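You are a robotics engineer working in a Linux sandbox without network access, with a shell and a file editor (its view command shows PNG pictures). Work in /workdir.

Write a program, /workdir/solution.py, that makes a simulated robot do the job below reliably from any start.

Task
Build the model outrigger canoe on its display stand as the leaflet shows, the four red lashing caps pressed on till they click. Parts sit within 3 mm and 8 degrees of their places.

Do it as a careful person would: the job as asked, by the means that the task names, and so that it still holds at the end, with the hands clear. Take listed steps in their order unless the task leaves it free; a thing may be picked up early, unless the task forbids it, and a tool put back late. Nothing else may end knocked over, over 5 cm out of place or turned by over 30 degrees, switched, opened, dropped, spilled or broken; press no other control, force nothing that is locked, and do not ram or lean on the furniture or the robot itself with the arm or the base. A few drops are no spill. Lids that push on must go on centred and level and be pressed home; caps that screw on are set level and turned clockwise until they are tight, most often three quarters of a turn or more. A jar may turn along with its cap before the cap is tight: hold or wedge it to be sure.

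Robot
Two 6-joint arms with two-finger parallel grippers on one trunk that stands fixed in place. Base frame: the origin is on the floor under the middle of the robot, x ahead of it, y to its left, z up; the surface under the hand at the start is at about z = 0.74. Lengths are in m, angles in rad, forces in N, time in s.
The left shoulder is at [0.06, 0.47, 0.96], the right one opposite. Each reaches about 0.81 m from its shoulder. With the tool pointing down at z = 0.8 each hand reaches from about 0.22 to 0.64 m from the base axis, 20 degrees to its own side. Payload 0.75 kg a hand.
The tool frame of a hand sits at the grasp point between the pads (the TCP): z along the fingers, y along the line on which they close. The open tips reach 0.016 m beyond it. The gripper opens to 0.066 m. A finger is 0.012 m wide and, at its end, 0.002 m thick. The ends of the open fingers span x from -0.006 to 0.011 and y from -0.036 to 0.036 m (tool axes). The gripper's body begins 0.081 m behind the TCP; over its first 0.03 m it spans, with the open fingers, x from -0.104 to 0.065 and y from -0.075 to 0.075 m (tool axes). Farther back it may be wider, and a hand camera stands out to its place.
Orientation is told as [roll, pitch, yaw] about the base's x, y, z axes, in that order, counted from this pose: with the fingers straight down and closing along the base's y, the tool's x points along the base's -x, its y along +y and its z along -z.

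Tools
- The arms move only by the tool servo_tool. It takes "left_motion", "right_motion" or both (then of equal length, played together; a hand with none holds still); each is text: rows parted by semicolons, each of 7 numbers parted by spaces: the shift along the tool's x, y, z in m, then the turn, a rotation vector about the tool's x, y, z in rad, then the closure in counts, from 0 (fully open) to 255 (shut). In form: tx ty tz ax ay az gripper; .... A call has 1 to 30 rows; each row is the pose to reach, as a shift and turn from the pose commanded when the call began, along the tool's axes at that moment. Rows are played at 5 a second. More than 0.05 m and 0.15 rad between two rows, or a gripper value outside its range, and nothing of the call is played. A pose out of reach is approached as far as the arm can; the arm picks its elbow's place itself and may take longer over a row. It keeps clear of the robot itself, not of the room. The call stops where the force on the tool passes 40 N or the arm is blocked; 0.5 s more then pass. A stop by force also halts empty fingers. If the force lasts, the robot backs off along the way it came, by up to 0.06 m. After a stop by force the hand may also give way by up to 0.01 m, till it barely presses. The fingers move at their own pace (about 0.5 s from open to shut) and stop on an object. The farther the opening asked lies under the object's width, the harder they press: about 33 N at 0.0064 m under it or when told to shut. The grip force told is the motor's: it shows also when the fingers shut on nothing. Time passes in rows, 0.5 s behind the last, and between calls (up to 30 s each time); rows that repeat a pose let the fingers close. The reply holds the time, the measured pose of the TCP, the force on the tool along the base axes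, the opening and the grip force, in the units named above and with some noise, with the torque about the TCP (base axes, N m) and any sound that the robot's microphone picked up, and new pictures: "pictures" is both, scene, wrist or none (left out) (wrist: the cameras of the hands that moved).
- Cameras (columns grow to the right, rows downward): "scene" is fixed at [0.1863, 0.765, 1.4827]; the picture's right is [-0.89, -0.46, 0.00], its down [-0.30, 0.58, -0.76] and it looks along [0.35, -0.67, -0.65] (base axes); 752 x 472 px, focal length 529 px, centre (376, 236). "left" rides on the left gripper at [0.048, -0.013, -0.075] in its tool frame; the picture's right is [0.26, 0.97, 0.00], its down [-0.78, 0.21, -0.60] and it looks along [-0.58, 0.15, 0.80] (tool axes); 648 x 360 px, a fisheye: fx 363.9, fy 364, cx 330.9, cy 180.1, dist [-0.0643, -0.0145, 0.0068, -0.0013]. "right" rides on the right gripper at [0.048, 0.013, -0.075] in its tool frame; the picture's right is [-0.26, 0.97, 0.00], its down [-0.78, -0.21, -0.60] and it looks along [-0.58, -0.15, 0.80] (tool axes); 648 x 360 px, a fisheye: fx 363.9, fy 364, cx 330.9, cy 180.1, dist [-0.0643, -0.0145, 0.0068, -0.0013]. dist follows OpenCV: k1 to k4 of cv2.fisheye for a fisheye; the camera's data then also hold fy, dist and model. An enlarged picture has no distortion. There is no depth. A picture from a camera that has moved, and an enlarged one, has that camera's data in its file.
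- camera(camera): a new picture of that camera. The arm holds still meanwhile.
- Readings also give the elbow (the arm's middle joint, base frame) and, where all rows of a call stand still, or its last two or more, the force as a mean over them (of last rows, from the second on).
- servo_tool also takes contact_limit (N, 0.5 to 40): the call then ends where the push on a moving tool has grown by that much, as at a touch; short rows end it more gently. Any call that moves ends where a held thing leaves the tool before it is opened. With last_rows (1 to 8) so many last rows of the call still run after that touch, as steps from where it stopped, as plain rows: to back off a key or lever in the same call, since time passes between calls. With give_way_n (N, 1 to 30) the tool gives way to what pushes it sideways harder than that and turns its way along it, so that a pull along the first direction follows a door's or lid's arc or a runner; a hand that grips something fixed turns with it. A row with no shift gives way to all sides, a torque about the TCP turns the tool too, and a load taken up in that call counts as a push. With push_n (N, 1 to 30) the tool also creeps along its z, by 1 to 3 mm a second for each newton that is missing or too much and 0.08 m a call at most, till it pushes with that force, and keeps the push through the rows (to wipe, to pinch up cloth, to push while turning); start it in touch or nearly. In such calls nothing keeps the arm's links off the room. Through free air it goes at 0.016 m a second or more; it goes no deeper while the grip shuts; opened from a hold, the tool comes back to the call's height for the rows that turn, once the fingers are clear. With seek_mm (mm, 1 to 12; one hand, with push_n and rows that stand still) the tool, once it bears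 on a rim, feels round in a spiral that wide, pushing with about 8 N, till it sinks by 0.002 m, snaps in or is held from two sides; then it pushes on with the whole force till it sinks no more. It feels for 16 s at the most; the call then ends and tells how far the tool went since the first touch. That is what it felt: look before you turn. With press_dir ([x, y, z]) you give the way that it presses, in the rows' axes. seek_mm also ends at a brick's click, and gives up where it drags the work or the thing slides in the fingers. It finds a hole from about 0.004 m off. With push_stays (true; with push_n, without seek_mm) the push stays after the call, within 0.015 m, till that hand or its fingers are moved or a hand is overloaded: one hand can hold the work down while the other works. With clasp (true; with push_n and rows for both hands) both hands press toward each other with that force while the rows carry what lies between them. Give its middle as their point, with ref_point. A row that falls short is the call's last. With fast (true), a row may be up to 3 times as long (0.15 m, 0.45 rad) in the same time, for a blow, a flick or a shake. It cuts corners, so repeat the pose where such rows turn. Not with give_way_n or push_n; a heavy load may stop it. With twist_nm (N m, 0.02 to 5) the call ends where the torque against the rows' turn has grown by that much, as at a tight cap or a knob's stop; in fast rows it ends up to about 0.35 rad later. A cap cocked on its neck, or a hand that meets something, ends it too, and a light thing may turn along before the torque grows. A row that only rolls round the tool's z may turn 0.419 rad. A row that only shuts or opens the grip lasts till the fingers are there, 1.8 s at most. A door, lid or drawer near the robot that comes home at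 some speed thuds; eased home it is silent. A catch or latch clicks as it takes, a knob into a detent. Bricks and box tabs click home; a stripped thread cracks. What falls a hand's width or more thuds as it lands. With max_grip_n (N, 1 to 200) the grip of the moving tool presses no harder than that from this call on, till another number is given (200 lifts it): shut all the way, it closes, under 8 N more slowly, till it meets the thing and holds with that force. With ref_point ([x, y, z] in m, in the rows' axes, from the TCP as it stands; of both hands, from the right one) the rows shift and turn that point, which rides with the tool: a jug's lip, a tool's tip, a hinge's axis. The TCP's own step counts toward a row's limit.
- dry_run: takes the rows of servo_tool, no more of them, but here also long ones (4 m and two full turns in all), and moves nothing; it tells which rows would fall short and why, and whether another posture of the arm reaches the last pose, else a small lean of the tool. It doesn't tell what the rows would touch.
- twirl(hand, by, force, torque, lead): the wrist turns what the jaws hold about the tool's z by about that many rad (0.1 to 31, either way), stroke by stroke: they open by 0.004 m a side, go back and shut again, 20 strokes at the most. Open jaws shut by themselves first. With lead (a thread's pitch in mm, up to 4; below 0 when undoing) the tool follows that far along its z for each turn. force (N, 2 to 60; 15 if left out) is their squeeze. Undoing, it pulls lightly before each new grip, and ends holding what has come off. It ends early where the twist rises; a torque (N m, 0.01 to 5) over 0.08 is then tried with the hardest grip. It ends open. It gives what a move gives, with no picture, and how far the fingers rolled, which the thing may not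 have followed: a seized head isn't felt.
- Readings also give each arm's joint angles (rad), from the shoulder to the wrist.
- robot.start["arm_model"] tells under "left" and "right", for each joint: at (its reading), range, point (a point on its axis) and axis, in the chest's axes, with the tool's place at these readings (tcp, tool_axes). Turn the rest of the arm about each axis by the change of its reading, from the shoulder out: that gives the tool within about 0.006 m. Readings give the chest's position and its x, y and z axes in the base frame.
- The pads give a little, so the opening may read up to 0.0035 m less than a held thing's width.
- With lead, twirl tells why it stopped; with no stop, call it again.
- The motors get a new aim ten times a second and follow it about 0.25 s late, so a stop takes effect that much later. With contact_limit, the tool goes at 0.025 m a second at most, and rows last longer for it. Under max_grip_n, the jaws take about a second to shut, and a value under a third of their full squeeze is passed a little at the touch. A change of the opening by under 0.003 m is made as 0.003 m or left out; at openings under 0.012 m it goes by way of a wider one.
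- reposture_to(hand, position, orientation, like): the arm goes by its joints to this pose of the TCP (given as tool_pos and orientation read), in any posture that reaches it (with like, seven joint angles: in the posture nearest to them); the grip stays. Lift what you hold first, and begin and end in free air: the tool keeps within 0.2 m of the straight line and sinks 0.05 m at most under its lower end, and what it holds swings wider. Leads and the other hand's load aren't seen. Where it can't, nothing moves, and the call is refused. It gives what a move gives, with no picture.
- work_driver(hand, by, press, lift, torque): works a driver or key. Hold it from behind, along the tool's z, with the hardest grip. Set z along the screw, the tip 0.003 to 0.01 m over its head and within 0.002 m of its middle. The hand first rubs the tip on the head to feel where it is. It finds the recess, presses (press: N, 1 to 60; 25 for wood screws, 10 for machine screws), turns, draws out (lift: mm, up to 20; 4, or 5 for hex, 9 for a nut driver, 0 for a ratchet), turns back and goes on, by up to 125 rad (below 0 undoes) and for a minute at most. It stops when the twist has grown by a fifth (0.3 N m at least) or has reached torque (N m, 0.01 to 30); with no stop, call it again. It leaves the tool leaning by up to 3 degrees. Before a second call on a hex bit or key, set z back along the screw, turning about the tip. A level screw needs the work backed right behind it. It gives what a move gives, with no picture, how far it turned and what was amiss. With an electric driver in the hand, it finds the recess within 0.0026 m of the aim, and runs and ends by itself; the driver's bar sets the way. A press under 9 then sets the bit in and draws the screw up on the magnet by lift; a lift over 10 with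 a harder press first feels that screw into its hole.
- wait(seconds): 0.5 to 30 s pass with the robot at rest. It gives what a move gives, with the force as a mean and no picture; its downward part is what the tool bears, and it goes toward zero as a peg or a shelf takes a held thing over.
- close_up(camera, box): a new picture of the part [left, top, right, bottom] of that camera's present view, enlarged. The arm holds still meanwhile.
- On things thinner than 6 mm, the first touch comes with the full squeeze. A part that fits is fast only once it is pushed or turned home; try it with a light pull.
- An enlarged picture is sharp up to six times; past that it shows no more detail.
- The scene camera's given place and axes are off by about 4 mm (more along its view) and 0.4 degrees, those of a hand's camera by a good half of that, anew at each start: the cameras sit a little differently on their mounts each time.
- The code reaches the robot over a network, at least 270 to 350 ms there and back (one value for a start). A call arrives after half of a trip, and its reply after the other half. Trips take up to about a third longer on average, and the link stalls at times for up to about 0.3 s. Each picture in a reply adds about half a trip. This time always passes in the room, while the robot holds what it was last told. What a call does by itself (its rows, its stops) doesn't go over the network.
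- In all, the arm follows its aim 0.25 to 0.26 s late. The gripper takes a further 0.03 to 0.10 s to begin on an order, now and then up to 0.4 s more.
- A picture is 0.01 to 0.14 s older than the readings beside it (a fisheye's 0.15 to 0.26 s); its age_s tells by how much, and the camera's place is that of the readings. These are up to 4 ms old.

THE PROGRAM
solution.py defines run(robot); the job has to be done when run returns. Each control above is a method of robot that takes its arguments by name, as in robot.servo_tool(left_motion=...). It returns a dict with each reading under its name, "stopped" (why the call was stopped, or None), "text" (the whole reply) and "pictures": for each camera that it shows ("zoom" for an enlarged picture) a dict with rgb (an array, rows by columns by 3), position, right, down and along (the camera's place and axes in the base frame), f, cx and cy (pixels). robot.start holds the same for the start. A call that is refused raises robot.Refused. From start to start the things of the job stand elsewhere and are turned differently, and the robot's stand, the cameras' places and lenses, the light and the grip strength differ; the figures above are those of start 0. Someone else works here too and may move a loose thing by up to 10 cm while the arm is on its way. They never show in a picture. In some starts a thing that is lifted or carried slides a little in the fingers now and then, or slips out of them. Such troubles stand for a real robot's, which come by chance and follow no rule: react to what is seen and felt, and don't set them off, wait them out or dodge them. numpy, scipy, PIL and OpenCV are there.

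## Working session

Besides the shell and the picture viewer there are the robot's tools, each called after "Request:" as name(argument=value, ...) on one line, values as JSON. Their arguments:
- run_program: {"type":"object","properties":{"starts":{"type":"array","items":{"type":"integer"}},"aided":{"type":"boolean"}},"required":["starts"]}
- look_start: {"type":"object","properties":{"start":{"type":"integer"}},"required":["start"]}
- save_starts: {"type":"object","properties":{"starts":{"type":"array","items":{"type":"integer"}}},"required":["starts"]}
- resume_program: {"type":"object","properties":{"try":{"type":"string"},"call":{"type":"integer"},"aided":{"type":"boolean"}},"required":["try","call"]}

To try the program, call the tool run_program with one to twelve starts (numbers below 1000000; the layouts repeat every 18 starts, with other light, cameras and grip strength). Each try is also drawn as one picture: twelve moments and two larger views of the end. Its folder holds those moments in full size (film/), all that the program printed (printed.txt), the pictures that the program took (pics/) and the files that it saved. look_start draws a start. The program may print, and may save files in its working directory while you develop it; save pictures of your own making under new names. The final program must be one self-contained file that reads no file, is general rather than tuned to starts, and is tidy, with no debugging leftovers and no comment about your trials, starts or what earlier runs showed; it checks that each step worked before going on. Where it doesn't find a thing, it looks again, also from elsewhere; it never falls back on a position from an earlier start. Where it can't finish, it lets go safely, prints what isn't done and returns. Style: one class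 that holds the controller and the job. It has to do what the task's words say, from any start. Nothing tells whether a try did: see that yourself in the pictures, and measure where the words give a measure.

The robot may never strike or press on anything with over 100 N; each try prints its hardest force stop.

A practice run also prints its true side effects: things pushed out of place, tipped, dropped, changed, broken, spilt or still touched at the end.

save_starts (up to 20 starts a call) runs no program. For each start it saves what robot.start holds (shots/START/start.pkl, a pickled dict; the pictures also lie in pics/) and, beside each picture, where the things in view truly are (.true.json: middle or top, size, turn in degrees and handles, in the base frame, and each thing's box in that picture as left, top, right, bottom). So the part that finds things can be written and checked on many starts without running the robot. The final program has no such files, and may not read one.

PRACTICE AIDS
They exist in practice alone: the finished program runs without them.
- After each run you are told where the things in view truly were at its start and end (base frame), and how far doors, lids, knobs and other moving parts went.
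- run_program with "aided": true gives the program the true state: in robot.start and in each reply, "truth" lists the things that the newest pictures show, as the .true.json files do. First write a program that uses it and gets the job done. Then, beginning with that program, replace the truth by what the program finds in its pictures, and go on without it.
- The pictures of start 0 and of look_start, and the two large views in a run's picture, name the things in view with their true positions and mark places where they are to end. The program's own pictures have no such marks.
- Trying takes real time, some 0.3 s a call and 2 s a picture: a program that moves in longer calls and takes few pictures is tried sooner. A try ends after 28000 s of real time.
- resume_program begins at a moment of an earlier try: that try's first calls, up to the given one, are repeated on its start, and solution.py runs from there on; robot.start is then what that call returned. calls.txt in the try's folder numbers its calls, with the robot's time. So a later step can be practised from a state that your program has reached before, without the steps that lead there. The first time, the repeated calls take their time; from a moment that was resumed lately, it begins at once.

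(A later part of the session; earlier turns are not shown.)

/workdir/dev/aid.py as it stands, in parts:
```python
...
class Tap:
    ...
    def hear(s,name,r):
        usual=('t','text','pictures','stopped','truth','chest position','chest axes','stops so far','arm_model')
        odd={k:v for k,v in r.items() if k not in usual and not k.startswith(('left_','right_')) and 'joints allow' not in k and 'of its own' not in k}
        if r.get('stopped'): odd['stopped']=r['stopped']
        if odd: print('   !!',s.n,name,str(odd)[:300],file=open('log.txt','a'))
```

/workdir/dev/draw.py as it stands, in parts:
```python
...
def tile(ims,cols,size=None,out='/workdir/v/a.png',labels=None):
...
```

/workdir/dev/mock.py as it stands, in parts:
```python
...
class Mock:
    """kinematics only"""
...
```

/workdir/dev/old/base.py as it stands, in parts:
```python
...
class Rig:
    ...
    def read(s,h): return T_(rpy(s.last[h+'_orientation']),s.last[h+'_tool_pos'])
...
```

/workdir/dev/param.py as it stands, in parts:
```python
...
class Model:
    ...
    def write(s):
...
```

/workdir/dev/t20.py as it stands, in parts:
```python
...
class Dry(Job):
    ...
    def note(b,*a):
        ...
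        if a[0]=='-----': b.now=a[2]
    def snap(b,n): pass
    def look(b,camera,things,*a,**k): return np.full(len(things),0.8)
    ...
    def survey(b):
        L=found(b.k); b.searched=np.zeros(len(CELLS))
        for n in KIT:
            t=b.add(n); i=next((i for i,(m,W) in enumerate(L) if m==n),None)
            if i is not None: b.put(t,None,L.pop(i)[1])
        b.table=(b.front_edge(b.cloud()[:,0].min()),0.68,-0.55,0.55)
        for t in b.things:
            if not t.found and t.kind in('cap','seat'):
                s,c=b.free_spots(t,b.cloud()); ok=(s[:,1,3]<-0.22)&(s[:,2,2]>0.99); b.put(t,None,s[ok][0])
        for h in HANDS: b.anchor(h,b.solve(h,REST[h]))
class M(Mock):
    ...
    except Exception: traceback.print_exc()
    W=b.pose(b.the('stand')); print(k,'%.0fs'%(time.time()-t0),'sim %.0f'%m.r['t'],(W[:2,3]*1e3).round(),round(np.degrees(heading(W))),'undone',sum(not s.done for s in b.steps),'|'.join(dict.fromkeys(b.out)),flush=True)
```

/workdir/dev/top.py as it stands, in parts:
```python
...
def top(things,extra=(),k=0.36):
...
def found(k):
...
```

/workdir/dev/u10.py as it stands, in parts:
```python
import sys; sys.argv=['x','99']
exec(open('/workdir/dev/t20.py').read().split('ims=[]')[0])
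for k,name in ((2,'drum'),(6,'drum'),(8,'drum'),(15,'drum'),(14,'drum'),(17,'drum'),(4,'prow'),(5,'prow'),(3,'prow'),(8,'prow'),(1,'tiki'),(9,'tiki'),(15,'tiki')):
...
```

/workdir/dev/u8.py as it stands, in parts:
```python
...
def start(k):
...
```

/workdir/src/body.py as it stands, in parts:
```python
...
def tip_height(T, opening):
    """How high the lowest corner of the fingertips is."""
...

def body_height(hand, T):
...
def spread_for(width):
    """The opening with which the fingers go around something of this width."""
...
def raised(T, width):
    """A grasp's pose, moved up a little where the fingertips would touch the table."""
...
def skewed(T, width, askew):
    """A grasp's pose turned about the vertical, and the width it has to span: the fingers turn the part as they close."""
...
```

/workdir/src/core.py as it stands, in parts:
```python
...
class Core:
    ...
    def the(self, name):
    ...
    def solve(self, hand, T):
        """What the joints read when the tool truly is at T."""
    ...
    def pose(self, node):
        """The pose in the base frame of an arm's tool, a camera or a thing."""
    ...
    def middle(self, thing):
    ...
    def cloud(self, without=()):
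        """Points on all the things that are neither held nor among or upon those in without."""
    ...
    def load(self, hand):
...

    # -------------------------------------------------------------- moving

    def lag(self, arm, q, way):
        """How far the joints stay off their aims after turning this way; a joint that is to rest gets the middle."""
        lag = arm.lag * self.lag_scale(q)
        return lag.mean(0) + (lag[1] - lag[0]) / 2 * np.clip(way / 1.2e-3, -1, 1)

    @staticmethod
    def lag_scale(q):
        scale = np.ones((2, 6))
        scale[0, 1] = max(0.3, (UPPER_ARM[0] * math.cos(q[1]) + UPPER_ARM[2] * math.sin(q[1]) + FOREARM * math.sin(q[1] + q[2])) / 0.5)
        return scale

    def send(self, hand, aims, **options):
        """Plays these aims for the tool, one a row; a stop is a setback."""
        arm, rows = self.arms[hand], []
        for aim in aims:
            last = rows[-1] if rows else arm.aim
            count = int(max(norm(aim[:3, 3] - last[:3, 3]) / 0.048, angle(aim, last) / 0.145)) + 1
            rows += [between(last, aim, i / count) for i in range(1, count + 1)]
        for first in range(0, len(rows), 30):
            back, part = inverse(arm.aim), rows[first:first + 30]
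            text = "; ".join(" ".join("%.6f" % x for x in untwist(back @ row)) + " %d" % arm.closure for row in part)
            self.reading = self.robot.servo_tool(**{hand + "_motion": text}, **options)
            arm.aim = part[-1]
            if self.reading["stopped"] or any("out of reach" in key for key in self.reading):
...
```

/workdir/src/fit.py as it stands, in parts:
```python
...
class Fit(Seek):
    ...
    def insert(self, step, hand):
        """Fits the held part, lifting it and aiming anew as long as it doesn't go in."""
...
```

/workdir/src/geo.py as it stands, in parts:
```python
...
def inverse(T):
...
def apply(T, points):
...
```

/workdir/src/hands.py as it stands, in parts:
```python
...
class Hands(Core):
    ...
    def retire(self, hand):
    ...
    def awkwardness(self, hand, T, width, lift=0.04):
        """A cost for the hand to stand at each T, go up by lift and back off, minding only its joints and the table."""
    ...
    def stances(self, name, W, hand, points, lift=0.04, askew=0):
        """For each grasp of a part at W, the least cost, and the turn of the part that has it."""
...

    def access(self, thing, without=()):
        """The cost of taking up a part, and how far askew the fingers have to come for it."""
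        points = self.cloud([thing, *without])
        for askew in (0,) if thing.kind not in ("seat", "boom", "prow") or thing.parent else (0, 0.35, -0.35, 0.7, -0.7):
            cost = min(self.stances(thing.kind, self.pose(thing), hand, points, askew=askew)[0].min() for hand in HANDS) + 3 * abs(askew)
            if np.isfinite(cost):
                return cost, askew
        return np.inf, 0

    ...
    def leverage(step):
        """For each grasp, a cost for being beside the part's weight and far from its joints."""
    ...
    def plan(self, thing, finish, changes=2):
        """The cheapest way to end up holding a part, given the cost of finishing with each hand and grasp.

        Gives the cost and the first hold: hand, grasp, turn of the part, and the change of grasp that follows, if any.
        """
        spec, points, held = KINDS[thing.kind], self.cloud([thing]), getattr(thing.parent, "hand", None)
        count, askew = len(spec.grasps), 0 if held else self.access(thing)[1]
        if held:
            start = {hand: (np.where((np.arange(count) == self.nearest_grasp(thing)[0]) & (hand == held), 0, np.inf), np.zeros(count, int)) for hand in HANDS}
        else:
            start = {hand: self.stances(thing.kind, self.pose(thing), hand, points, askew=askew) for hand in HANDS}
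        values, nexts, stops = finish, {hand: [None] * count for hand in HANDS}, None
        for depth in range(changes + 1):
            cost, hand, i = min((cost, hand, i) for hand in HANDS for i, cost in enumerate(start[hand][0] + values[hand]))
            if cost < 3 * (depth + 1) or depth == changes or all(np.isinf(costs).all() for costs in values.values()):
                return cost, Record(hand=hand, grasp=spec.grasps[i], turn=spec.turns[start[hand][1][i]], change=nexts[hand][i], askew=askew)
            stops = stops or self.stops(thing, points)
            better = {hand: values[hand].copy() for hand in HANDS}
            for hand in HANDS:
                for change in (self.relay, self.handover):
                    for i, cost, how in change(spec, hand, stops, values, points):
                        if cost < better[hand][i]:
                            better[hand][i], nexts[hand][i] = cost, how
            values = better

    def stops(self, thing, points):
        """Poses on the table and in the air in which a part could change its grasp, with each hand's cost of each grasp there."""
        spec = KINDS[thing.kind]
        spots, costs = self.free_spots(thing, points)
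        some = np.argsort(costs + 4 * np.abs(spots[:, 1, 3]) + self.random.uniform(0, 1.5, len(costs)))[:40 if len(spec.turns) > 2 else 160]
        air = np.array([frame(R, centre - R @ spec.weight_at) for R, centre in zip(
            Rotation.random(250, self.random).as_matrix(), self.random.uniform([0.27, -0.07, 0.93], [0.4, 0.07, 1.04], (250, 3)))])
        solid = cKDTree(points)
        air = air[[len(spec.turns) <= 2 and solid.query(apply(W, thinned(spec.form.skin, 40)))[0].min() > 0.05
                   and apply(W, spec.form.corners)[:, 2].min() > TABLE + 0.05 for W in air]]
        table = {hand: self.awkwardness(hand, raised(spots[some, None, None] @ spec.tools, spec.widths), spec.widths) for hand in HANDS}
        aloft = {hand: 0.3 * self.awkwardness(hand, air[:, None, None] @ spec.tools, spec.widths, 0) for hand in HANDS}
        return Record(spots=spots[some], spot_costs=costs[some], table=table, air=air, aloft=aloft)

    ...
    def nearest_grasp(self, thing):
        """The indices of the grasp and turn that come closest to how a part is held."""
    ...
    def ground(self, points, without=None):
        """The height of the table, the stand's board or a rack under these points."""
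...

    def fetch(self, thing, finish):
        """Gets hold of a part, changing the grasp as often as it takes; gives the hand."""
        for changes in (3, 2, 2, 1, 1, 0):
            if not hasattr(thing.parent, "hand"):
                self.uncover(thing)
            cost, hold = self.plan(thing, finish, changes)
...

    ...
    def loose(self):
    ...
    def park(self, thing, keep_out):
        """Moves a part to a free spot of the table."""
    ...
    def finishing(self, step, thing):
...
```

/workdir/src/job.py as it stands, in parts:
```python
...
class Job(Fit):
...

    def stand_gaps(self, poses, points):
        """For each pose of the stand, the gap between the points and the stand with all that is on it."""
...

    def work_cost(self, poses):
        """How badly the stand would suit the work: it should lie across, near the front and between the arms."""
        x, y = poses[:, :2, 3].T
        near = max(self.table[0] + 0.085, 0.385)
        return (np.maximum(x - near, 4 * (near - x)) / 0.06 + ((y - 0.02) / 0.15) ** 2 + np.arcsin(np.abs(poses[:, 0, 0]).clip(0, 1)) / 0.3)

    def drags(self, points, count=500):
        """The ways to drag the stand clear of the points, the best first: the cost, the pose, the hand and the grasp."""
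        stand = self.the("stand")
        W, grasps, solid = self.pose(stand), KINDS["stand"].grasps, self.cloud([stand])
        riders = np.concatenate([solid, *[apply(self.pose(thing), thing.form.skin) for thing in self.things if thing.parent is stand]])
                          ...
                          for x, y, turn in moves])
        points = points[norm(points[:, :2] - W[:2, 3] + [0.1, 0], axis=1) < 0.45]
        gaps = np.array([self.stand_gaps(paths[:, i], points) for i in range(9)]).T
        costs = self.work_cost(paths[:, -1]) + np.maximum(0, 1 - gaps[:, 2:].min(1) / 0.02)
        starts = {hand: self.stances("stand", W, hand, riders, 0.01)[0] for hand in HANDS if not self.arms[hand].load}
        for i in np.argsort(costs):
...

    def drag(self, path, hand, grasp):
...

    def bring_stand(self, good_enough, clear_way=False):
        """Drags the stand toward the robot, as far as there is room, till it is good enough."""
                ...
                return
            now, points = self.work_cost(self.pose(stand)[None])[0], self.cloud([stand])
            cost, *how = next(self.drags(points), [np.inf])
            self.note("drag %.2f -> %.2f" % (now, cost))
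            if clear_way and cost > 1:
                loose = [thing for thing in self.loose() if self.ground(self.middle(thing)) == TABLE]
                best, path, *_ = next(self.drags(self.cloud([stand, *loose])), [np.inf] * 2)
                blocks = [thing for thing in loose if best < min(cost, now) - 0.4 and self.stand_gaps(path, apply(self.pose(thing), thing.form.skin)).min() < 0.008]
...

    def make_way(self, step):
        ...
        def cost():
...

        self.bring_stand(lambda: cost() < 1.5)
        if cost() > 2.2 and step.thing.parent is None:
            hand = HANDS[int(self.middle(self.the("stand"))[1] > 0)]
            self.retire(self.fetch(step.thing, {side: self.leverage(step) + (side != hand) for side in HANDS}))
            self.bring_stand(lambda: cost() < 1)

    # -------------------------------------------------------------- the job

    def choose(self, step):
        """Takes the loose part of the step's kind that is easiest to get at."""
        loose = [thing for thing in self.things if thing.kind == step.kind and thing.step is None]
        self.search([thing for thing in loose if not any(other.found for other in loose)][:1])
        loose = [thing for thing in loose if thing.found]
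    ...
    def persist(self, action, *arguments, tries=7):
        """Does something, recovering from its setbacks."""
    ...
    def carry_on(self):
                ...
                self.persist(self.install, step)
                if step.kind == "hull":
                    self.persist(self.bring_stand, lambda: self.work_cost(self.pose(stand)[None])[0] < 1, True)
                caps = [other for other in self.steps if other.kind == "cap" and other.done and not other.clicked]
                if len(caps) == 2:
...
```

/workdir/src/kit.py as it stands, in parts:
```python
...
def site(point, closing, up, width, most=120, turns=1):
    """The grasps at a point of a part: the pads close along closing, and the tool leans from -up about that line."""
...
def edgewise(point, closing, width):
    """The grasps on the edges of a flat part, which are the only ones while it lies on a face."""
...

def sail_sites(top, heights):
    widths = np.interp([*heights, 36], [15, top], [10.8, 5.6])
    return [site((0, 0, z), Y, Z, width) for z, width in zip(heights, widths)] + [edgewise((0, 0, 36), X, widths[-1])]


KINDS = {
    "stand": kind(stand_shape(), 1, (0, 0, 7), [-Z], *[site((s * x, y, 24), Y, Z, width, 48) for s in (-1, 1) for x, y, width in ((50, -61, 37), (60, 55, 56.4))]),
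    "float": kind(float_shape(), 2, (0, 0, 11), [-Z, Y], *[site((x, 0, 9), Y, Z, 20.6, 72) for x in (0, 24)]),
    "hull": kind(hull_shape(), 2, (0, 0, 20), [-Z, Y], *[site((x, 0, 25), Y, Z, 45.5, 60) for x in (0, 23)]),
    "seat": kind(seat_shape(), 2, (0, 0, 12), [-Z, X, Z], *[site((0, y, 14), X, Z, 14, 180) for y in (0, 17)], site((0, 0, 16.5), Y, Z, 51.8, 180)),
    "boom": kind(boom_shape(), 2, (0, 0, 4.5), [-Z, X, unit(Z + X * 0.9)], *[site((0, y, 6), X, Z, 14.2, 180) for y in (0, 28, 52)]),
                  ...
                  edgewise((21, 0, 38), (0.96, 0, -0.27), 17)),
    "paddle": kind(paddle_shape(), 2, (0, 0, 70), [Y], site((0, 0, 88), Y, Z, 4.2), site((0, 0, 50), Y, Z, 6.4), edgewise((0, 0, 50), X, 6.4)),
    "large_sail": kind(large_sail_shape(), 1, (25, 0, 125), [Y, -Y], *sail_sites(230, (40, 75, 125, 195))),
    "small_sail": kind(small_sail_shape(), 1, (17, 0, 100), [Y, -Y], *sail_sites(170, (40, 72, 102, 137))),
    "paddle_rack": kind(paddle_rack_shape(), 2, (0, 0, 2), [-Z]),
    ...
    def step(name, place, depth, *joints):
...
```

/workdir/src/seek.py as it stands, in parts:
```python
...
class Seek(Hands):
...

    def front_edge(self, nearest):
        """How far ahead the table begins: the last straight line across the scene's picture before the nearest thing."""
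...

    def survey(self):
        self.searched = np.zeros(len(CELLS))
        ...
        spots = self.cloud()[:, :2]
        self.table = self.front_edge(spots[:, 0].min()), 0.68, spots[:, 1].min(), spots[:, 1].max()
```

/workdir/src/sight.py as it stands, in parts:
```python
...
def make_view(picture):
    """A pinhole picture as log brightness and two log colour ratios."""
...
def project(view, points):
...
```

```bash
cd /workdir/dev; export OMP_NUM_THREADS=1 OPENBLAS_NUM_THREADS=1; cat > /tmp/e.py <<'E'
import sys; sys.path.insert(0,'/workdir/dev')
from mock import *
from top import *
from job import *
ims=[]
for k in range(18):
    m=Mock(k); b=Job(m); L=found(k%18); near=min(apply(W,KINDS[n].form.corners)[:,0].min() for n,W in L)
    s=[W for n,W in L if 'sail' in n][0][0,3]
    view = make_view(m.start["pictures"]["scene"])
    x, y = np.meshgrid(np.arange(0.1, 0.45, 0.002), np.arange(-0.5, 0.5, 0.004))
    pixels = project(view, apply(inverse(b.pose(b.scene)), np.dstack([x, y, TABLE + 0 * x])))
    strip = cv2.remap(view.image, pixels.astype(np.float32), None, cv2.INTER_LINEAR)
    ims.append(cv2.remap(view.rgb, pixels.astype(np.float32), None, cv2.INTER_LINEAR).transpose(1,0,2)[::-1,::-1].copy())
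    change = np.percentile(norm(strip[:, 6:] - strip[:, :-6], axis=2),40, 0); xs=x[0,3:-3]
    print(k,round(s*1e3-310),round(near*1e3),' '.join('%d:%.2f'%(xs[i]*1e3,change[i]) for i in range(3,len(xs)-3) if change[i]==change[i-3:i+4].max() and change[i]>0.04))
cv2.imwrite('/workdir/v/a.png',np.vstack([np.hstack(ims[i:i+6]) for i in (0,6,12)])[...,::-1])
E
python /tmp/e.py
```

```text
0 312 337 182:0.59 298:0.21 310:0.31 352:0.10 366:0.11 384:0.10 396:0.09 408:0.06
1 351 384 218:0.45 338:0.19 352:0.39 388:0.04 410:0.05 430:0.06
2 300 311 188:0.45 308:0.30 334:0.08 346:0.07 358:0.08 368:0.08 392:0.12 400:0.10 428:0.05
3 300 293 182:0.44 302:0.24 362:0.05 386:0.08 410:0.09 422:0.09
4 257 287 168:0.49 238:0.09 248:0.10 292:0.07 302:0.06 318:0.06 346:0.05 368:0.10 394:0.07 422:0.11 432:0.17
5 297 330 166:0.30 178:0.32 296:0.08 306:0.08 406:0.05 418:0.04
6 200 253 206:0.63 278:0.08 306:0.09 334:0.06 354:0.05 368:0.05 390:0.05 402:0.07 426:0.07
7 250 233 176:0.77 246:0.17 258:0.11 292:0.04 306:0.06 322:0.05 332:0.06 344:0.11 356:0.10 378:0.13 398:0.15
8 300 333 154:0.35 168:0.32 298:0.13 332:0.05 344:0.04 380:0.05 404:0.05 426:0.08
9 350 385 192:0.44 252:0.06 264:0.07 278:0.06 298:0.06 308:0.06 344:0.42 376:0.06 408:0.08 422:0.06
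10 251 246 186:0.77 258:0.18 292:0.06 302:0.06 310:0.06 322:0.06 338:0.07 370:0.05 388:0.08 402:0.06
11 260 295 184:0.35 252:0.08 352:0.10 378:0.07 394:0.07 416:0.08
12 251 250 222:0.45 242:0.55 278:0.04 286:0.04 300:0.05 364:0.06 400:0.04 418:0.06
13 256 257 176:0.34 250:0.22 354:0.06 370:0.07 418:0.04
14 250 296 158:0.51 170:0.89 252:0.16 306:0.06 344:0.08 366:0.08 398:0.14
15 252 263 186:0.40 242:0.39 270:0.08 296:0.07 304:0.07 314:0.08 344:0.05 366:0.08 390:0.14 406:0.08 418:0.09 436:0.07
16 255 274 194:0.46 244:0.41 282:0.07 318:0.10 350:0.08 368:0.10 386:0.06 406:0.06 420:0.09 434:0.10
17 250 273 188:0.43 256:0.34 284:0.05 312:0.05 374:0.04 396:0.05 434:0.04
```

View /workdir/v/a.png

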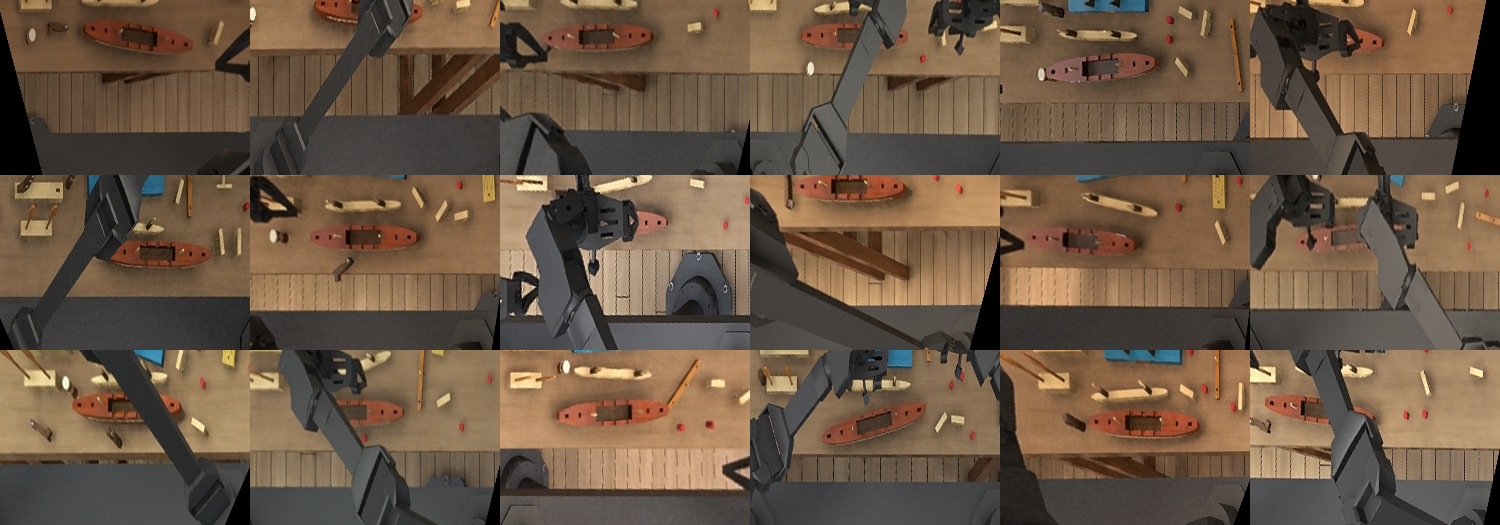

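```bash
cd /workdir; cat > dev/ed.py <<'E'
def sub(p,a,b):
    p='/workdir/'+p; s=open(p).read(); assert s.count(a)==1,(p,s.count(a),a); open(p,'w').write(s.replace(a,b))
def cut(p,start,end,new=''):
    """replaces from the start marker up to (not including) the end marker"""
    p='/workdir/'+p; s=open(p).read(); assert s.count(start)==1,(p,s.count(start),start); i=s.index(start); j=s.index(end,i+1) if end else len(s); open(p,'w').write(s[:i]+new+s[j:])
E
cd dev; python - <<'E'
from ed import *
cut('src/seek.py','    def front_edge','    def survey')
sub('src/seek.py','self.front_edge(spots[:, 0].min()), 0.68','spots[:, 0].min(), 0.68')
sub('src/job.py','self.table[0] + 0.085','self.table[0] + 0.06')
sub('dev/t20.py',"b.front_edge(b.cloud()[:,0].min())","b.cloud()[:,0].min()")
E
export OMP_NUM_THREADS=1 OPENBLAS_NUM_THREADS=1; (timeout 570 python t20.py 0,1,2,3,4,5,6,7,8 > /tmp/a.txt 2>&1 &  timeout 570 python t20.py 9,10,11,12,13,14,15,16,17 > /tmp/b.txt 2>&1; wait); cat /tmp/a.txt /tmp/b.txt
```

```text
0 10s sim 82 [397.  30.] -90 undone 19 SETBACK no way to take the hull to its place
1 46s sim 929 [443.  24.] -90 undone 2 seat 4.08 relay|seat 7.33 relay|boom 2.99 handover|stern 3.37 handover|SETBACK no way to take the large_sail
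2 55s sim 1109 [385.  33.] -90 undone 0 seat 2.78 relay|boom 2.68 handover|park small_sail|park large_sail|drum 2.66 handover|drum 2.30 handover|prow 5.43 handover|prow 3.17 handover|stern 3.30 handover|large_sail 3.60 handover|small_sail 6.59 handover|small_sail 3.35 handover
3 53s sim 1037 [385.  37.] -90 undone 0 seat 6.12 relay|askew seat 0.3|boom 2.51 handover|park small_sail|prow 3.40 handover|prow 6.05 handover|prow 3.10 handover|stern 3.29 handover|small_sail 6.69 handover
4 41s sim 805 [387.  55.] -90 undone 5 park cap|park tiki|boom 3.94 handover|prow 5.43 handover|prow 3.06 handover|SETBACK found no stern
5 9s sim 93 [646. 163.] -69 undone 19 SETBACK no way to take the hull to its place
6 62s sim 1053 [409.  26.] -90 undone 0 boom 4.46 relay|boom 2.48 handover|park small_sail|drum 2.40 handover|prow 5.28 handover|prow 3.07 handover|stern 3.25 handover|small_sail 5.58 handover|small_sail 3.38 handover
7 51s sim 994 [409.  12.] -90 undone 0 boom 3.20 handover|prow 5.29 handover|prow 3.05 handover|stern 3.24 handover|small_sail 3.85 handover
8 12s sim 82 [394.  -6.] -90 undone 19 SETBACK no way to take the hull to its place
9 10s sim 96 [446.  81.] -90 undone 19 SETBACK no way to take the hull to its place
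10 62s sim 986 [435.  17.] -90 undone 0 seat 3.09 relay|boom 3.67 relay|prow 5.52 handover|prow 3.05 handover|stern 3.28 handover|paddle 3.65 handover|small_sail 4.00 handover
11 51s sim 1017 [385.  24.] 90 undone 0 SETBACK no way to take the float to its place|float 6.90 relay|boom 2.55 handover|prow 3.97 handover|large_sail 3.40 handover
12 57s sim 1049 [386. -45.] -90 undone 0 park seat|hull 2.04 relay|prow 6.14 handover|prow 3.16 handover|stern 3.40 handover|paddle 5.54 relay|paddle 2.77 handover|small_sail 3.90 handover
13 55s sim 985 [389.  30.] 90 undone 0 park boom|boom 2.63 handover|prow 3.69 handover|large_sail 3.44 handover
14 57s sim 939 [386.  22.] -90 undone 0 boom 2.71 handover|prow 5.31 handover|prow 3.14 handover|stern 3.21 handover|small_sail 3.86 handover
15 36s sim 699 [385.  27.] -90 undone 6 seat 3.96 relay|boom 2.53 handover|park large_sail|drum 2.17 handover|SETBACK no way to take the prow
16 33s sim 582 [430. -39.] -90 undone 6 SETBACK no way to take the prow
17 56s sim 1061 [387.  24.] -90 undone 0 boom 2.55 handover|park large_sail|tiki 2.17 handover|prow 6.14 handover|prow 3.15 handover|stern 3.24 handover|large_sail 3.72 handover|SETBACK no free way for the left hand|large_sail 3.69 handover|small_sail 3.90 handover
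```

```bash
cd /workdir/dev; python - <<'E'
from ed import *
cut('src/kit.py','def sail_sites','KINDS = {','''def sail_sites(top, heights):
    widths = np.interp([*heights, 37], [15, top], [10.8, 5.6])
    return [site((0, 0, z), Y, Z, width) for z, width in zip(heights, widths)] + [site((0, 0, 37), Y, Z, widths[-1], 120, 4)]


''')
sub('src/kit.py','sail_sites(230, (40, 75, 125, 195))','sail_sites(230, (75, 125, 195))')
sub('src/kit.py','sail_sites(170, (40, 72, 102, 137))','sail_sites(170, (72, 102, 137))')
sub('src/kit.py','site((0, 0, 50), Y, Z, 6.4), edgewise((0, 0, 50), X, 6.4))','site((0, 0, 50), Y, Z, 6.4, 120, 4))')
cut('src/job.py','        if cost() > 2.2 and step.thing.parent is None:','    # -------------------------------------------------------------- the job','''        if cost() > 2.2 and step.thing.parent is None:
            stand = self.the("stand")
            for _, path, dragger, _ in itertools.islice(self.drags([step.thing]), 1):
                here, stand.T = stand.T, path[-1]
                finish = self.finishing(step, step.thing)
                stand.T = here
                self.retire(self.fetch(step.thing, {hand: np.minimum(finish[hand], 6 + self.leverage(step)) + 3 * (hand == dragger) for hand in HANDS}, 0))
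        if hasattr(step.thing.parent, "hand"):
            self.bring_stand(lambda: cost() < 1, True)

''')
sub('src/job.py','''    def drags(self, points, count=500):
        """The ways to drag the stand clear of the points, the best first: the cost, the pose, the hand and the grasp."""''','''    def drags(self, without=(), count=500):
        """The ways to drag the stand, if these things were gone, the best first: the cost, the path, the hand and the grasp."""''')
sub('src/job.py','KINDS["stand"].grasps, self.cloud([stand])','KINDS["stand"].grasps, self.cloud([stand, *without])')
sub('src/job.py','points = points[norm(points[:, :2] - W[:2, 3] + [0.1, 0], axis=1) < 0.45]','points = solid[norm(solid[:, :2] - W[:2, 3] + [0.1, 0], axis=1) < 0.45]')
sub('src/job.py','''            now, points = self.work_cost(self.pose(stand)[None])[0], self.cloud([stand])
            cost, *how = next(self.drags(points), [np.inf])''','''            now = self.work_cost(self.pose(stand)[None])[0]
            cost, *how = next(self.drags(), [np.inf])''')
sub('src/job.py','next(self.drags(self.cloud([stand, *loose])), [np.inf] * 2)','next(self.drags(loose), [np.inf] * 2)')
sub('src/job.py','loose = [thing for thing in self.loose() if self.ground(self.middle(thing)) == TABLE]','loose = [thing for thing in self.loose() if self.ground(self.middle(thing)) == TABLE and thing.kind not in ("hull", "float")]')
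sub('src/hands.py','''    def fetch(self, thing, finish):
        """Gets hold of a part, changing the grasp as often as it takes; gives the hand."""
        for changes in (3, 2, 2, 1, 1, 0):''','''    def fetch(self, thing, finish, most=3):
        """Gets hold of a part, changing the grasp up to so many times; gives the hand."""
        for changes in np.minimum((3, 2, 2, 1, 1, 0), most):''')
E
grep -n "def prow_shape" -A10 ../src/shapes.py; cat > /tmp/e.py <<'E'
import sys; sys.path.insert(0,'/workdir/dev'); sys.argv=['','']
src=open('/workdir/dev/t20.py').read().split('ims=[]')[0]; exec(src)
for k in (15,16):
    m=M(k); m.width=dict.fromkeys(HANDS,0); b=Dry(m); b.k=k; b.out=[]; b.survey(); t=b.the('prow'); W=b.pose(t); print(W.round(3)); spec=KINDS['prow']
    for askew in (0,.35,-.35,.7,-.7,1,-1):
      for hand in HANDS:
        tools,widths=skewed(W@spec.tools,spec.widths,askew); tools=raised(tools,widths); q=b.solve(hand,tools)[:,0]
        ok=(tip_height(tools,spread_for(widths))[:,0]>TABLE)&(body_height(hand,tools)[:,0]>TABLE+7*MM)
        i=np.argmax(np.where(ok,q[:,2],0)); print(k,askew,hand,q[i].round(2),round(np.degrees(np.arccos(-tools[i,0,2,2]))),b.awkwardness(hand,tools,widths).min().round(2),b.stances('prow',W,hand,b.cloud([t,b.the('stand')]),askew=askew)[0].min().round(2))
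E
export OMP_NUM_THREADS=1 OPENBLAS_NUM_THREADS=1; python /tmp/e.py
```

```text
80:def prow_shape():
81-    half = 5.8
82-    outline = [(-13.7, 0), (11.7, 0), (11.8, 5.7), (-11.6, 14.6), (-40.2, 20.9), (-52.4, 30.4), (-58.0, 25.7), (-64.5, 21.5), (-54.8, 15.0), (-34.2, 6.9)]
83-    return shape(slab(outline, half, "dark", [[0, 1, 2, 3, 9], [3, 4, 8, 9], [4, 5, 6, 8], [6, 7, 8]]), tenon(), *dots([(-53.0, 23.3)], 2.4, half))
84-
85-
86-def stern_shape():
87-    half = 5.9
88-    outline = [(-12.1, 0), (12.3, 0), (26.5, 20.2), (32.6, 50.6), (34.4, 76.6), (19.3, 76.6), (16.1, 50.6), (7.1, 26.7), (-13.2, 8.2)]
89-    return shape(slab(outline, half, "dark", [[0, 1, 2, 7, 8], [2, 3, 6, 7], [3, 4, 5, 6]]), tenon(),
90-                 *dots([(16.9, 26.4), (24.5, 47.6), (27.1, 66.8)], 3.5, half))
[[-0.825 -0.001 -0.565  0.64 ]
 [-0.565  0.002  0.825  0.054]
 [ 0.     1.    -0.002  0.746]
 [ 0.     0.     0.     1.   ]]
15 0 left [ 0.76  1.43  0.2  -0.63  1.56  1.65] 36 inf inf
15 0 right [ 0.72  1.43  0.2   0.11  0.89 -0.2 ] 36 inf inf
15 0.35 left [ 0.74  1.42  0.2  -0.58  1.75  1.93] 36 inf inf
15 0.35 right [ 0.66  1.43  0.2   0.38  1.   -0.68] 36 inf inf
15 -0.35 left [ 0.75  1.43  0.2  -0.61  1.35  1.36] 36 inf inf
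15 -0.35 right [ 0.78  1.43  0.2  -0.19  0.91  0.33] 36 inf inf
15 0.7 left [ 0.71  1.42  0.2  -0.49  1.92  2.21] 36 inf inf
15 0.7 right [ 0.62  1.42  0.2   0.54  1.18 -1.08] 36 inf inf
15 -0.7 left [ 0.72  1.43  0.2  -0.53  1.14  1.03] 36 inf inf
15 -0.7 right [ 0.84  1.43  0.2  -0.43  1.04  0.79] 36 inf inf
15 1 left [ 0.43  1.25  0.68  0.82  0.65 -1.17] 48 inf inf
15 1 right [ 0.6   1.42  0.2   0.61  1.35 -1.36] 36 inf inf
15 -1 left [ 0.68  1.34  0.4  -0.41  0.88 -2.41] 36 inf inf
15 -1 right [ 0.87  1.42  0.2  -0.56  1.2   1.12] 36 inf inf
[[ 0.029 -0.005  1.     0.669]
 [ 1.    -0.009 -0.029 -0.127]
 [ 0.009  1.     0.005  0.746]
 [ 0.     0.     0.     1.   ]]
16 0 left [ 0.71  1.42  0.2   0.4   1.03 -0.74] 36 inf inf
16 0 right [ 0.64  1.42  0.2  -0.58  1.74  1.93] 36 inf inf
16 0.35 left [ 0.76  1.42  0.2   0.15  0.91 -0.27] 36 inf inf
16 0.35 right [ 0.65  1.43  0.2  -0.62  1.55  1.65] 36 inf inf
16 -0.35 left [ 0.67  1.42  0.2   0.55  1.21 -1.12] 36 inf inf
16 -0.35 right [ 0.61  1.42  0.2  -0.49  1.91  2.21] 36 inf inf
16 0.7 left [ 0.81  1.42  0.2  -0.15  0.91  0.24] 36 inf inf
16 0.7 right [ 0.64  1.43  0.2  -0.6   1.34  1.36] 36 inf inf
16 -0.7 left [ 0.65  1.42  0.2   0.61  1.41 -1.44] 36 inf inf
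16 -0.7 right [ 0.32  1.21  0.76  0.92  0.73 -1.38] 48 inf inf
16 1 left [ 0.86  1.42  0.2  -0.36  1.    0.65] 36 inf inf
16 1 right [ 0.56  1.25  0.56 -0.5   0.88  0.93] 36 inf inf
16 -1 left [ 0.65  1.41  0.2   0.62  1.59 -1.69] 36 inf inf
16 -1 right [ 0.38  1.09  1.02  0.95  0.39 -1.22] 48 0.96 0.96
```

```bash
cd /workdir/dev; python - <<'E'
from ed import *
sub('src/hands.py','(0, 0.35, -0.35, 0.7, -0.7):','(0, 0.35, -0.35, 0.7, -0.7, 0.95, -0.95):')
import pickle; s=pickle.load(open('/workdir/shots/0/start.pkl','rb')); print([j['range'] for j in s['arm_model']['left']['joints']] if 'joints' in s['arm_model']['left'] else s['arm_model']['left'])
E
export OMP_NUM_THREADS=1 OPENBLAS_NUM_THREADS=1; (timeout 570 python t20.py 0,1,5,8 > /tmp/a.txt 2>&1 &  timeout 570 python t20.py 9,11,16,13 > /tmp/b.txt 2>&1; wait); cat /tmp/a.txt /tmp/b.txt
```

```text
{'at': [1.04441, 0.20385, 0.0, 1.20271, 0.0, 1.7476, 1.04249], 'range': [[-3.05433, 3.05433], [-1.81514, 1.22173], [0.0, 0.0], [0.03491, 3.10669], [-3.05433, 3.05433], [-1.8326, 2.19911], [-3.05433, 3.05433]], 'point': [[0.06, 0.47, -0.048], [0.06, 0.47, 0.0], [0.06, 0.47, 0.0], [0.1198, 0.367, 0.2817], [0.2189, 0.1964, 0.3144], [0.2685, 0.1111, 0.3308], [0.2678, 0.1123, 0.226]], 'axis': [[0.0, 0.0, -1.0], [0.8647, 0.5024, 0.0], [0.0, 0.0, 0.0], [0.8647, 0.5024, 0.0], [-0.4956, 0.853, -0.1635], [0.8647, 0.5024, 0.0001], [0.0063, -0.0109, 0.9999]], 'slides': [False, False, False, False, False, False, False], 'tcp': [0.2673, 0.1133, 0.131], 'tool_axes': [[-1.0, 0.0011, 0.0055], [0.0012, 0.9999, 0.0109], [-0.0055, 0.0109, -0.9999]]}
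0 54s sim 1037 [397.  29.] -90 undone 0 seat 3.15 relay|boom 2.45 handover|prow 5.28 handover|prow 3.04 handover|stern 3.32 handover|small_sail 4.54 handover
1 43s sim 1126 [444.  20.] -90 undone 0 seat 4.40 relay|seat 7.63 relay|boom 2.99 handover|stern 3.40 handover|paddle 4.50 handover|large_sail 5.78 handover|large_sail 3.34 handover|small_sail 4.72 handover
Traceback (most recent call last):
  File "/workdir/dev/t20.py", line 42, in <module>
    try: b.build()
         ~~~~~~~^^
  File "/workdir/src/job.py", line 170, in build
    self.carry_on()
    ~~~~~~~~~~~~~^^
  File "/workdir/src/job.py", line 177, in carry_on
    self.persist(self.install, step)
    ~~~~~~~~~~~~^^^^^^^^^^^^^^^^^^^^
  File "/workdir/src/job.py", line 160, in persist
    return action(*arguments)
  File "/workdir/src/job.py", line 124, in install
    self.present(step, hand)
    ~~~~~~~~~~~~^^^^^^^^^^^^
  File "/workdir/src/fit.py", line 69, in present
    self.carry(hand, shifted(self.goal(step), Z * (step.depth + 0.02)))
    ~~~~~~~~~~^^^^^^^^^^^^^^^^^^^^^^^^^^^^^^^^^^^^^^^^^^^^^^^^^^^^^^^^^
  File "/workdir/src/hands.py", line 331, in carry
    T = W @ inverse(self.arms[hand].load.T)
                    ^^^^^^^^^^^^^^^^^^^^^^
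AttributeError: 'NoneType' object has no attribute 'T'
5 9s sim 199 [389.  58.] -90 undone 19 park cap|hull 3.80 relay|park boom|askew boom 0.7
8 40s sim 994 [393.  -7.] -90 undone 0 boom 3.08 handover|prow 5.33 handover|prow 3.05 handover|stern 3.23 handover|paddle 3.59 handover|small_sail 4.27 handover
9 44s sim 227 [446.  83.] -90 undone 16 SETBACK no way to take the seat to its place|seat 6.12 relay|SETBACK no way to take the seat
11 39s sim 975 [385.  22.] 90 undone 0 boom 2.56 handover|prow 3.95 handover|large_sail 3.44 handover
16 23s sim 582 [430. -39.] -90 undone 6 SETBACK no way to take the prow to its place
13 44s sim 981 [389.  30.] 90 undone 0 park boom|boom 2.63 handover|prow 3.69 handover|large_sail 3.41 handover
```

```bash
cd /workdir/dev; python - <<'E'
from ed import *
sub('src/hands.py','''askew=askew)[0].min() for hand in HANDS) + 3''','''askew=askew)[0].min() for hand in self.free_hands(thing)) + 3''')
sub('src/hands.py','''    def access(self, thing, without=()):''','''    def free_hands(self, thing=None):
        return [hand for hand, arm in self.arms.items() if arm.load is None or arm.load is thing]

    def access(self, thing, without=()):''')
cut('src/hands.py','        count, askew = len(spec.grasps), 0 if held','    def stops','''        count, askew, hands = len(spec.grasps), 0 if held else self.access(thing)[1], self.free_hands(thing)
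        if held:
            start = {held: (np.where(np.arange(count) == self.nearest_grasp(thing)[0], 0, np.inf), np.zeros(count, int))}
        else:
            start = {hand: self.stances(thing.kind, self.pose(thing), hand, points, askew=askew) for hand in hands}
        values = {hand: finish[hand] if hand in hands else np.full(count, np.inf) for hand in HANDS}
        nexts, stops = {hand: [None] * count for hand in hands}, None
        for depth in range(changes + 1):
            cost, hand, i = min((cost, hand, i) for hand in start for i, cost in enumerate(start[hand][0] + values[hand]))
            if cost < 3 * (depth + 1) or depth == changes or all(np.isinf(costs).all() for costs in values.values()):
                return cost, Record(hand=hand, grasp=spec.grasps[i], turn=spec.turns[start[hand][1][i]], change=nexts[hand][i], askew=askew)
            stops = stops or self.stops(thing, points)
            better = {hand: values[hand].copy() for hand in HANDS}
            for hand, change in itertools.product(hands, (self.relay, self.handover)):
                for i, cost, how in change(spec, hand, stops, values, points):
                    if cost < better[hand][i]:
                        better[hand][i], nexts[hand][i] = cost, how
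            values = better

''')
sub('src/job.py','for hand in HANDS if not self.arms[hand].load}','for hand in self.free_hands()}')
E
export OMP_NUM_THREADS=1 OPENBLAS_NUM_THREADS=1; (timeout 570 python t20.py 9 v | grep -v "insp\|down\|sighted\|trimmed\|grip" > /tmp/a.txt 2>&1 &  timeout 570 python t20.py 16 v | grep -v "insp\|down\|sighted\|trimmed\|grip" > /tmp/b.txt 2>&1; wait); head -32 /tmp/a.txt; grep -A8 "13 prow\|14 prow" /tmp/b.txt;  python t20.py 5
```

```text
----- 1 float
drag 3.85 -> 2.77
plan 2.50 left [24.  0.  9.] [-0.208  0.    -0.978] None
----- 2 hull
drag 2.72 -> 1.82
drag 1.82 -> 1.83
plan 3.39 left [ 0.  0. 25.] [ 0.407  0.    -0.914] None
drag 1.82 -> 0.18
plan 0.30 left [ 0.  0. 25.] [ 0.407  0.    -0.914] None
----- 3 seat
plan 2.82 right [ 0.   0.  16.5] [ 0.743  0.    -0.669] None
----- 4 seat
plan inf left [ 0.  0. 14.] [ 0. -0.  1.] None
SETBACK no way to take the seat to its place
plan inf left [ 0.  0. 14.] [ 0. -0.  1.] None
SETBACK no way to take the seat to its place
plan inf left [ 0.  0. 14.] [ 0. -0.  1.] None
SETBACK no way to take the seat to its place
plan inf left [ 0.  0. 14.] [ 0. -0.  1.] None
SETBACK no way to take the seat to its place
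plan 6.12 right [ 0. 17. 14.] [ 0.    -0.208 -0.978] relay
plan 3.26 left [ 0.   0.  16.5] [ 0.743  0.    -0.669] None
----- 5 seat
SETBACK no way to take the seat
SETBACK no way to take the seat
SETBACK no way to take the seat
SETBACK no way to take the seat
SETBACK no way to take the seat
SETBACK no way to take the seat
SETBACK no way to take the seat
9 43s sim 227 [446.  83.] -90 undone 16 
5 14s sim 93 [646. 163.] -69 undone 19 park cap|SETBACK no way to take the cap to its place
```

```bash
cd /workdir/dev; python - <<'E'
from ed import *
cut('src/job.py','    def stand_gaps','    def work_cost','''    @staticmethod
    def stand_gaps(poses, points, with_hull):
        """For each pose of the stand, the gap between the points and its board, and the hull's place on it if asked."""
        points = points[np.unique((points[:, :2] / 0.006).round(), axis=0, return_index=True)[1], :2]
        local = (points - poses[:, None, :2, 3]) @ poses[:, :2, :2]
        gaps = (np.abs(local) - TOPS["stand"][:2]).max(2)
        if with_hull:
            gaps = np.minimum(gaps, (np.abs(local - [0, 0.0556]) - [0.205, 0.022]).max(2))
        return gaps.min(1, initial=1)

''')
sub('src/job.py','((y - 0.02) / 0.15) ** 2','((y - 0.02) / 0.11) ** 2')
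sub('src/job.py','''        gaps = np.array([self.stand_gaps(paths[:, i], points) for i in range(9)]).T
        costs = self.work_cost(paths[:, -1]) + np.maximum(0, 1 - gaps[:, 2:].min(1) / 0.02)
''','''        gaps = np.array([self.stand_gaps(paths[:, i], points, self.the("hull").parent is stand) for i in range(9)]).T
        costs = self.work_cost(paths[:, -1]) + np.maximum(0, 0.5 - gaps[:, 2:].min(1) / 0.04) + self.crowding(paths[:, -1], points)
''')
sub('src/job.py','''    def drags(self''','''    def crowding(self, poses, points):
        """A cost for leaving the fingers too little room between the canoe and the points."""
        return np.clip(1 - self.stand_gaps(poses, points, True) / 0.035, 0, 1.3)

    def drags(self''')
cut('src/job.py','    def bring_stand','    # -------------------------------------------------------------- the job','''    def clear_way(self, without=()):
        """Parks the small parts that keep the stand from a good place."""
        for _ in range(4):
            loose = [thing for thing in self.loose() if self.ground(self.middle(thing)) == TABLE and thing.kind not in ("hull", "float")]
            cost, best = (next(self.drags([*without, *gone]), [np.inf]) for gone in ((), loose))
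            self.note("clear %.2f %.2f" % (cost[0], best[0]))
            if not best[0] < cost[0] - 0.6:
                return
            path, clouds = best[1], [apply(self.pose(thing), thing.form.skin) for thing in loose]
            blocks = [thing for thing, points in zip(loose, clouds)
                      if self.stand_gaps(path, points, False).min() < 0.008 or self.crowding(path[-1:], points)[0] > 0.4]
            thing = min(blocks, key=lambda thing: self.access(thing)[0], default=None)
            if thing is None or np.isinf(self.access(thing)[0]):
                return
            self.park(thing, np.concatenate([apply(W, self.the("stand").form.skin[::4] * [1.55, 1.2, 1]) for W in path]))

    def bring_stand(self, good_enough):
        """Drags the stand toward the robot, as far as there is room, till it is good enough."""
        stand = self.the("stand")
        for _ in range(4):
            if good_enough():
                return
            W = self.pose(stand)[None]
            now = self.work_cost(W)[0] + self.crowding(W, self.cloud([stand]))[0]
            cost, *how = next(self.drags(), [np.inf])
            self.note("drag %.2f -> %.2f" % (now, cost))
            if cost > now - 0.4:
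                return
            self.drag(*how)

    def make_way(self, step):
        """Brings the cradles for the float or the hull within reach; if the part itself is in the way, a hand holds it up meanwhile."""
        stand, thing = self.the("stand"), step.thing

        def cost():
            return min(costs.min() for costs in self.finishing(step, thing).values())

        if step.kind == "float":
            self.bring_stand(lambda: cost() < 1.5)
        if thing.parent is None and (step.kind == "hull" or cost() > 2.2):
            if step.kind == "hull":
                self.clear_way([thing])
            for _, path, dragger, _ in itertools.islice(self.drags([thing]), 1):
                here, stand.T = stand.T, path[-1]
                finish = self.finishing(step, thing)
                stand.T = here
                self.retire(self.fetch(thing, {hand: np.minimum(finish[hand], 6 + self.leverage(step)) + 3 * (hand == dragger) for hand in HANDS}, 0))
        if hasattr(thing.parent, "hand"):
            self.bring_stand(lambda: step.kind == "float" and cost() < 1)

''')
sub('src/job.py','''                if step.kind == "hull":
                    self.persist(self.bring_stand, lambda: self.work_cost(self.pose(stand)[None])[0] < 1, True)
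''','''                if step.kind == "hull" and self.work_cost(self.pose(stand)[None])[0] > 1:
                    self.persist(self.clear_way)
                    self.persist(self.bring_stand, lambda: False)
''')
sub('dev/t20.py',"    def snap(b,n): pass","    def snap(b,n): b.last=[(t.kind,b.pose(t)) for t in b.things if t.found] if n in('step2','step0') else b.last")
sub('dev/t20.py',"'|'.join(dict.fromkeys(b.out)),flush=True)","'|'.join(dict.fromkeys(b.out)).replace('handover','H').replace('relay','R'),flush=True); pickle.dump((b.last,[(t.kind,b.pose(t)) for t in b.things if t.found]),open('/tmp/dry%d.pkl'%k,'wb'))")
E
export OMP_NUM_THREADS=1 OPENBLAS_NUM_THREADS=1; (timeout 570 python t20.py 0,1,2,3,4,5,6,7,8 > /tmp/a.txt 2>&1 &  timeout 570 python t20.py 9,10,11,12,13,14,15,16,17 > /tmp/b.txt 2>&1; wait); cat /tmp/a.txt /tmp/b.txt | sed -E 's/\|?(boom|prow|stern|small_sail|large_sail|paddle) [0-9.]+ H//g'; python -c "
from top import *
tile([top(pickle.load(open('/tmp/dry%d.pkl'%k,'rb'))[0]) for k in range(18)],3)"
```

```text
0 42s sim 949 [403.  28.] -90 undone 0 seat 3.00 R
1 56s sim 1104 [443.  20.] -90 undone 0 float 6.44 R|park seat|seat 6.97 R
2 38s sim 1067 [385.  20.] -90 undone 0 seat 2.53 R|park small_sail|park large_sail|drum 2.68 H|drum 2.25 H
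3 40s sim 1079 [397.  36.] -88 undone 0 park boom|seat 6.75 R|askew seat 0.3|park small_sail
4 29s sim 781 [386.  53.] -90 undone 5 park tiki|park cap|SETBACK found no stern
5 51s sim 1195 [381.  69.] -90 undone 0 park cap|hull 3.25 R|park small_sail|hull 3.38 H|park boom|askew boom 0.7|hull 4.91 R|seat 5.79 R|park large_sail
6 49s sim 1073 [394. -12.] -90 undone 0 park seat|park small_sail|drum 2.29 H|small_sail 7.91 R
7 37s sim 966 [405.  15.] -90 undone 0 park seat|boom 2.97 R
8 37s sim 974 [395.  -2.] -90 undone 0 
9 28s sim 277 [446.  64.] -90 undone 16 park seat|hull 2.83 H|SETBACK no way to take the seat to its place
10 39s sim 941 [387.  73.] -90 undone 0 
11 40s sim 964 [385.  15.] 90 undone 0 
12 41s sim 996 [383. -41.] -95 undone 0 park seat
13 38s sim 1064 [408.  29.] 90 undone 0 park boom|park tiki|park drum
14 45s sim 932 [389.  23.] -88 undone 0 
15 32s sim 720 [392.  19.] -90 undone 6 seat 4.00 R|park large_sail|drum 2.19 H|SETBACK no way to take the prow
16 50s sim 949 [388. -45.] -90 undone 0 prow 6.71 R|askew prow -0.9
17 43s sim 985 [384.  42.] -90 undone 0 |park large_sail|tiki 2.18 H|SETBACK no free way for the left hand
```

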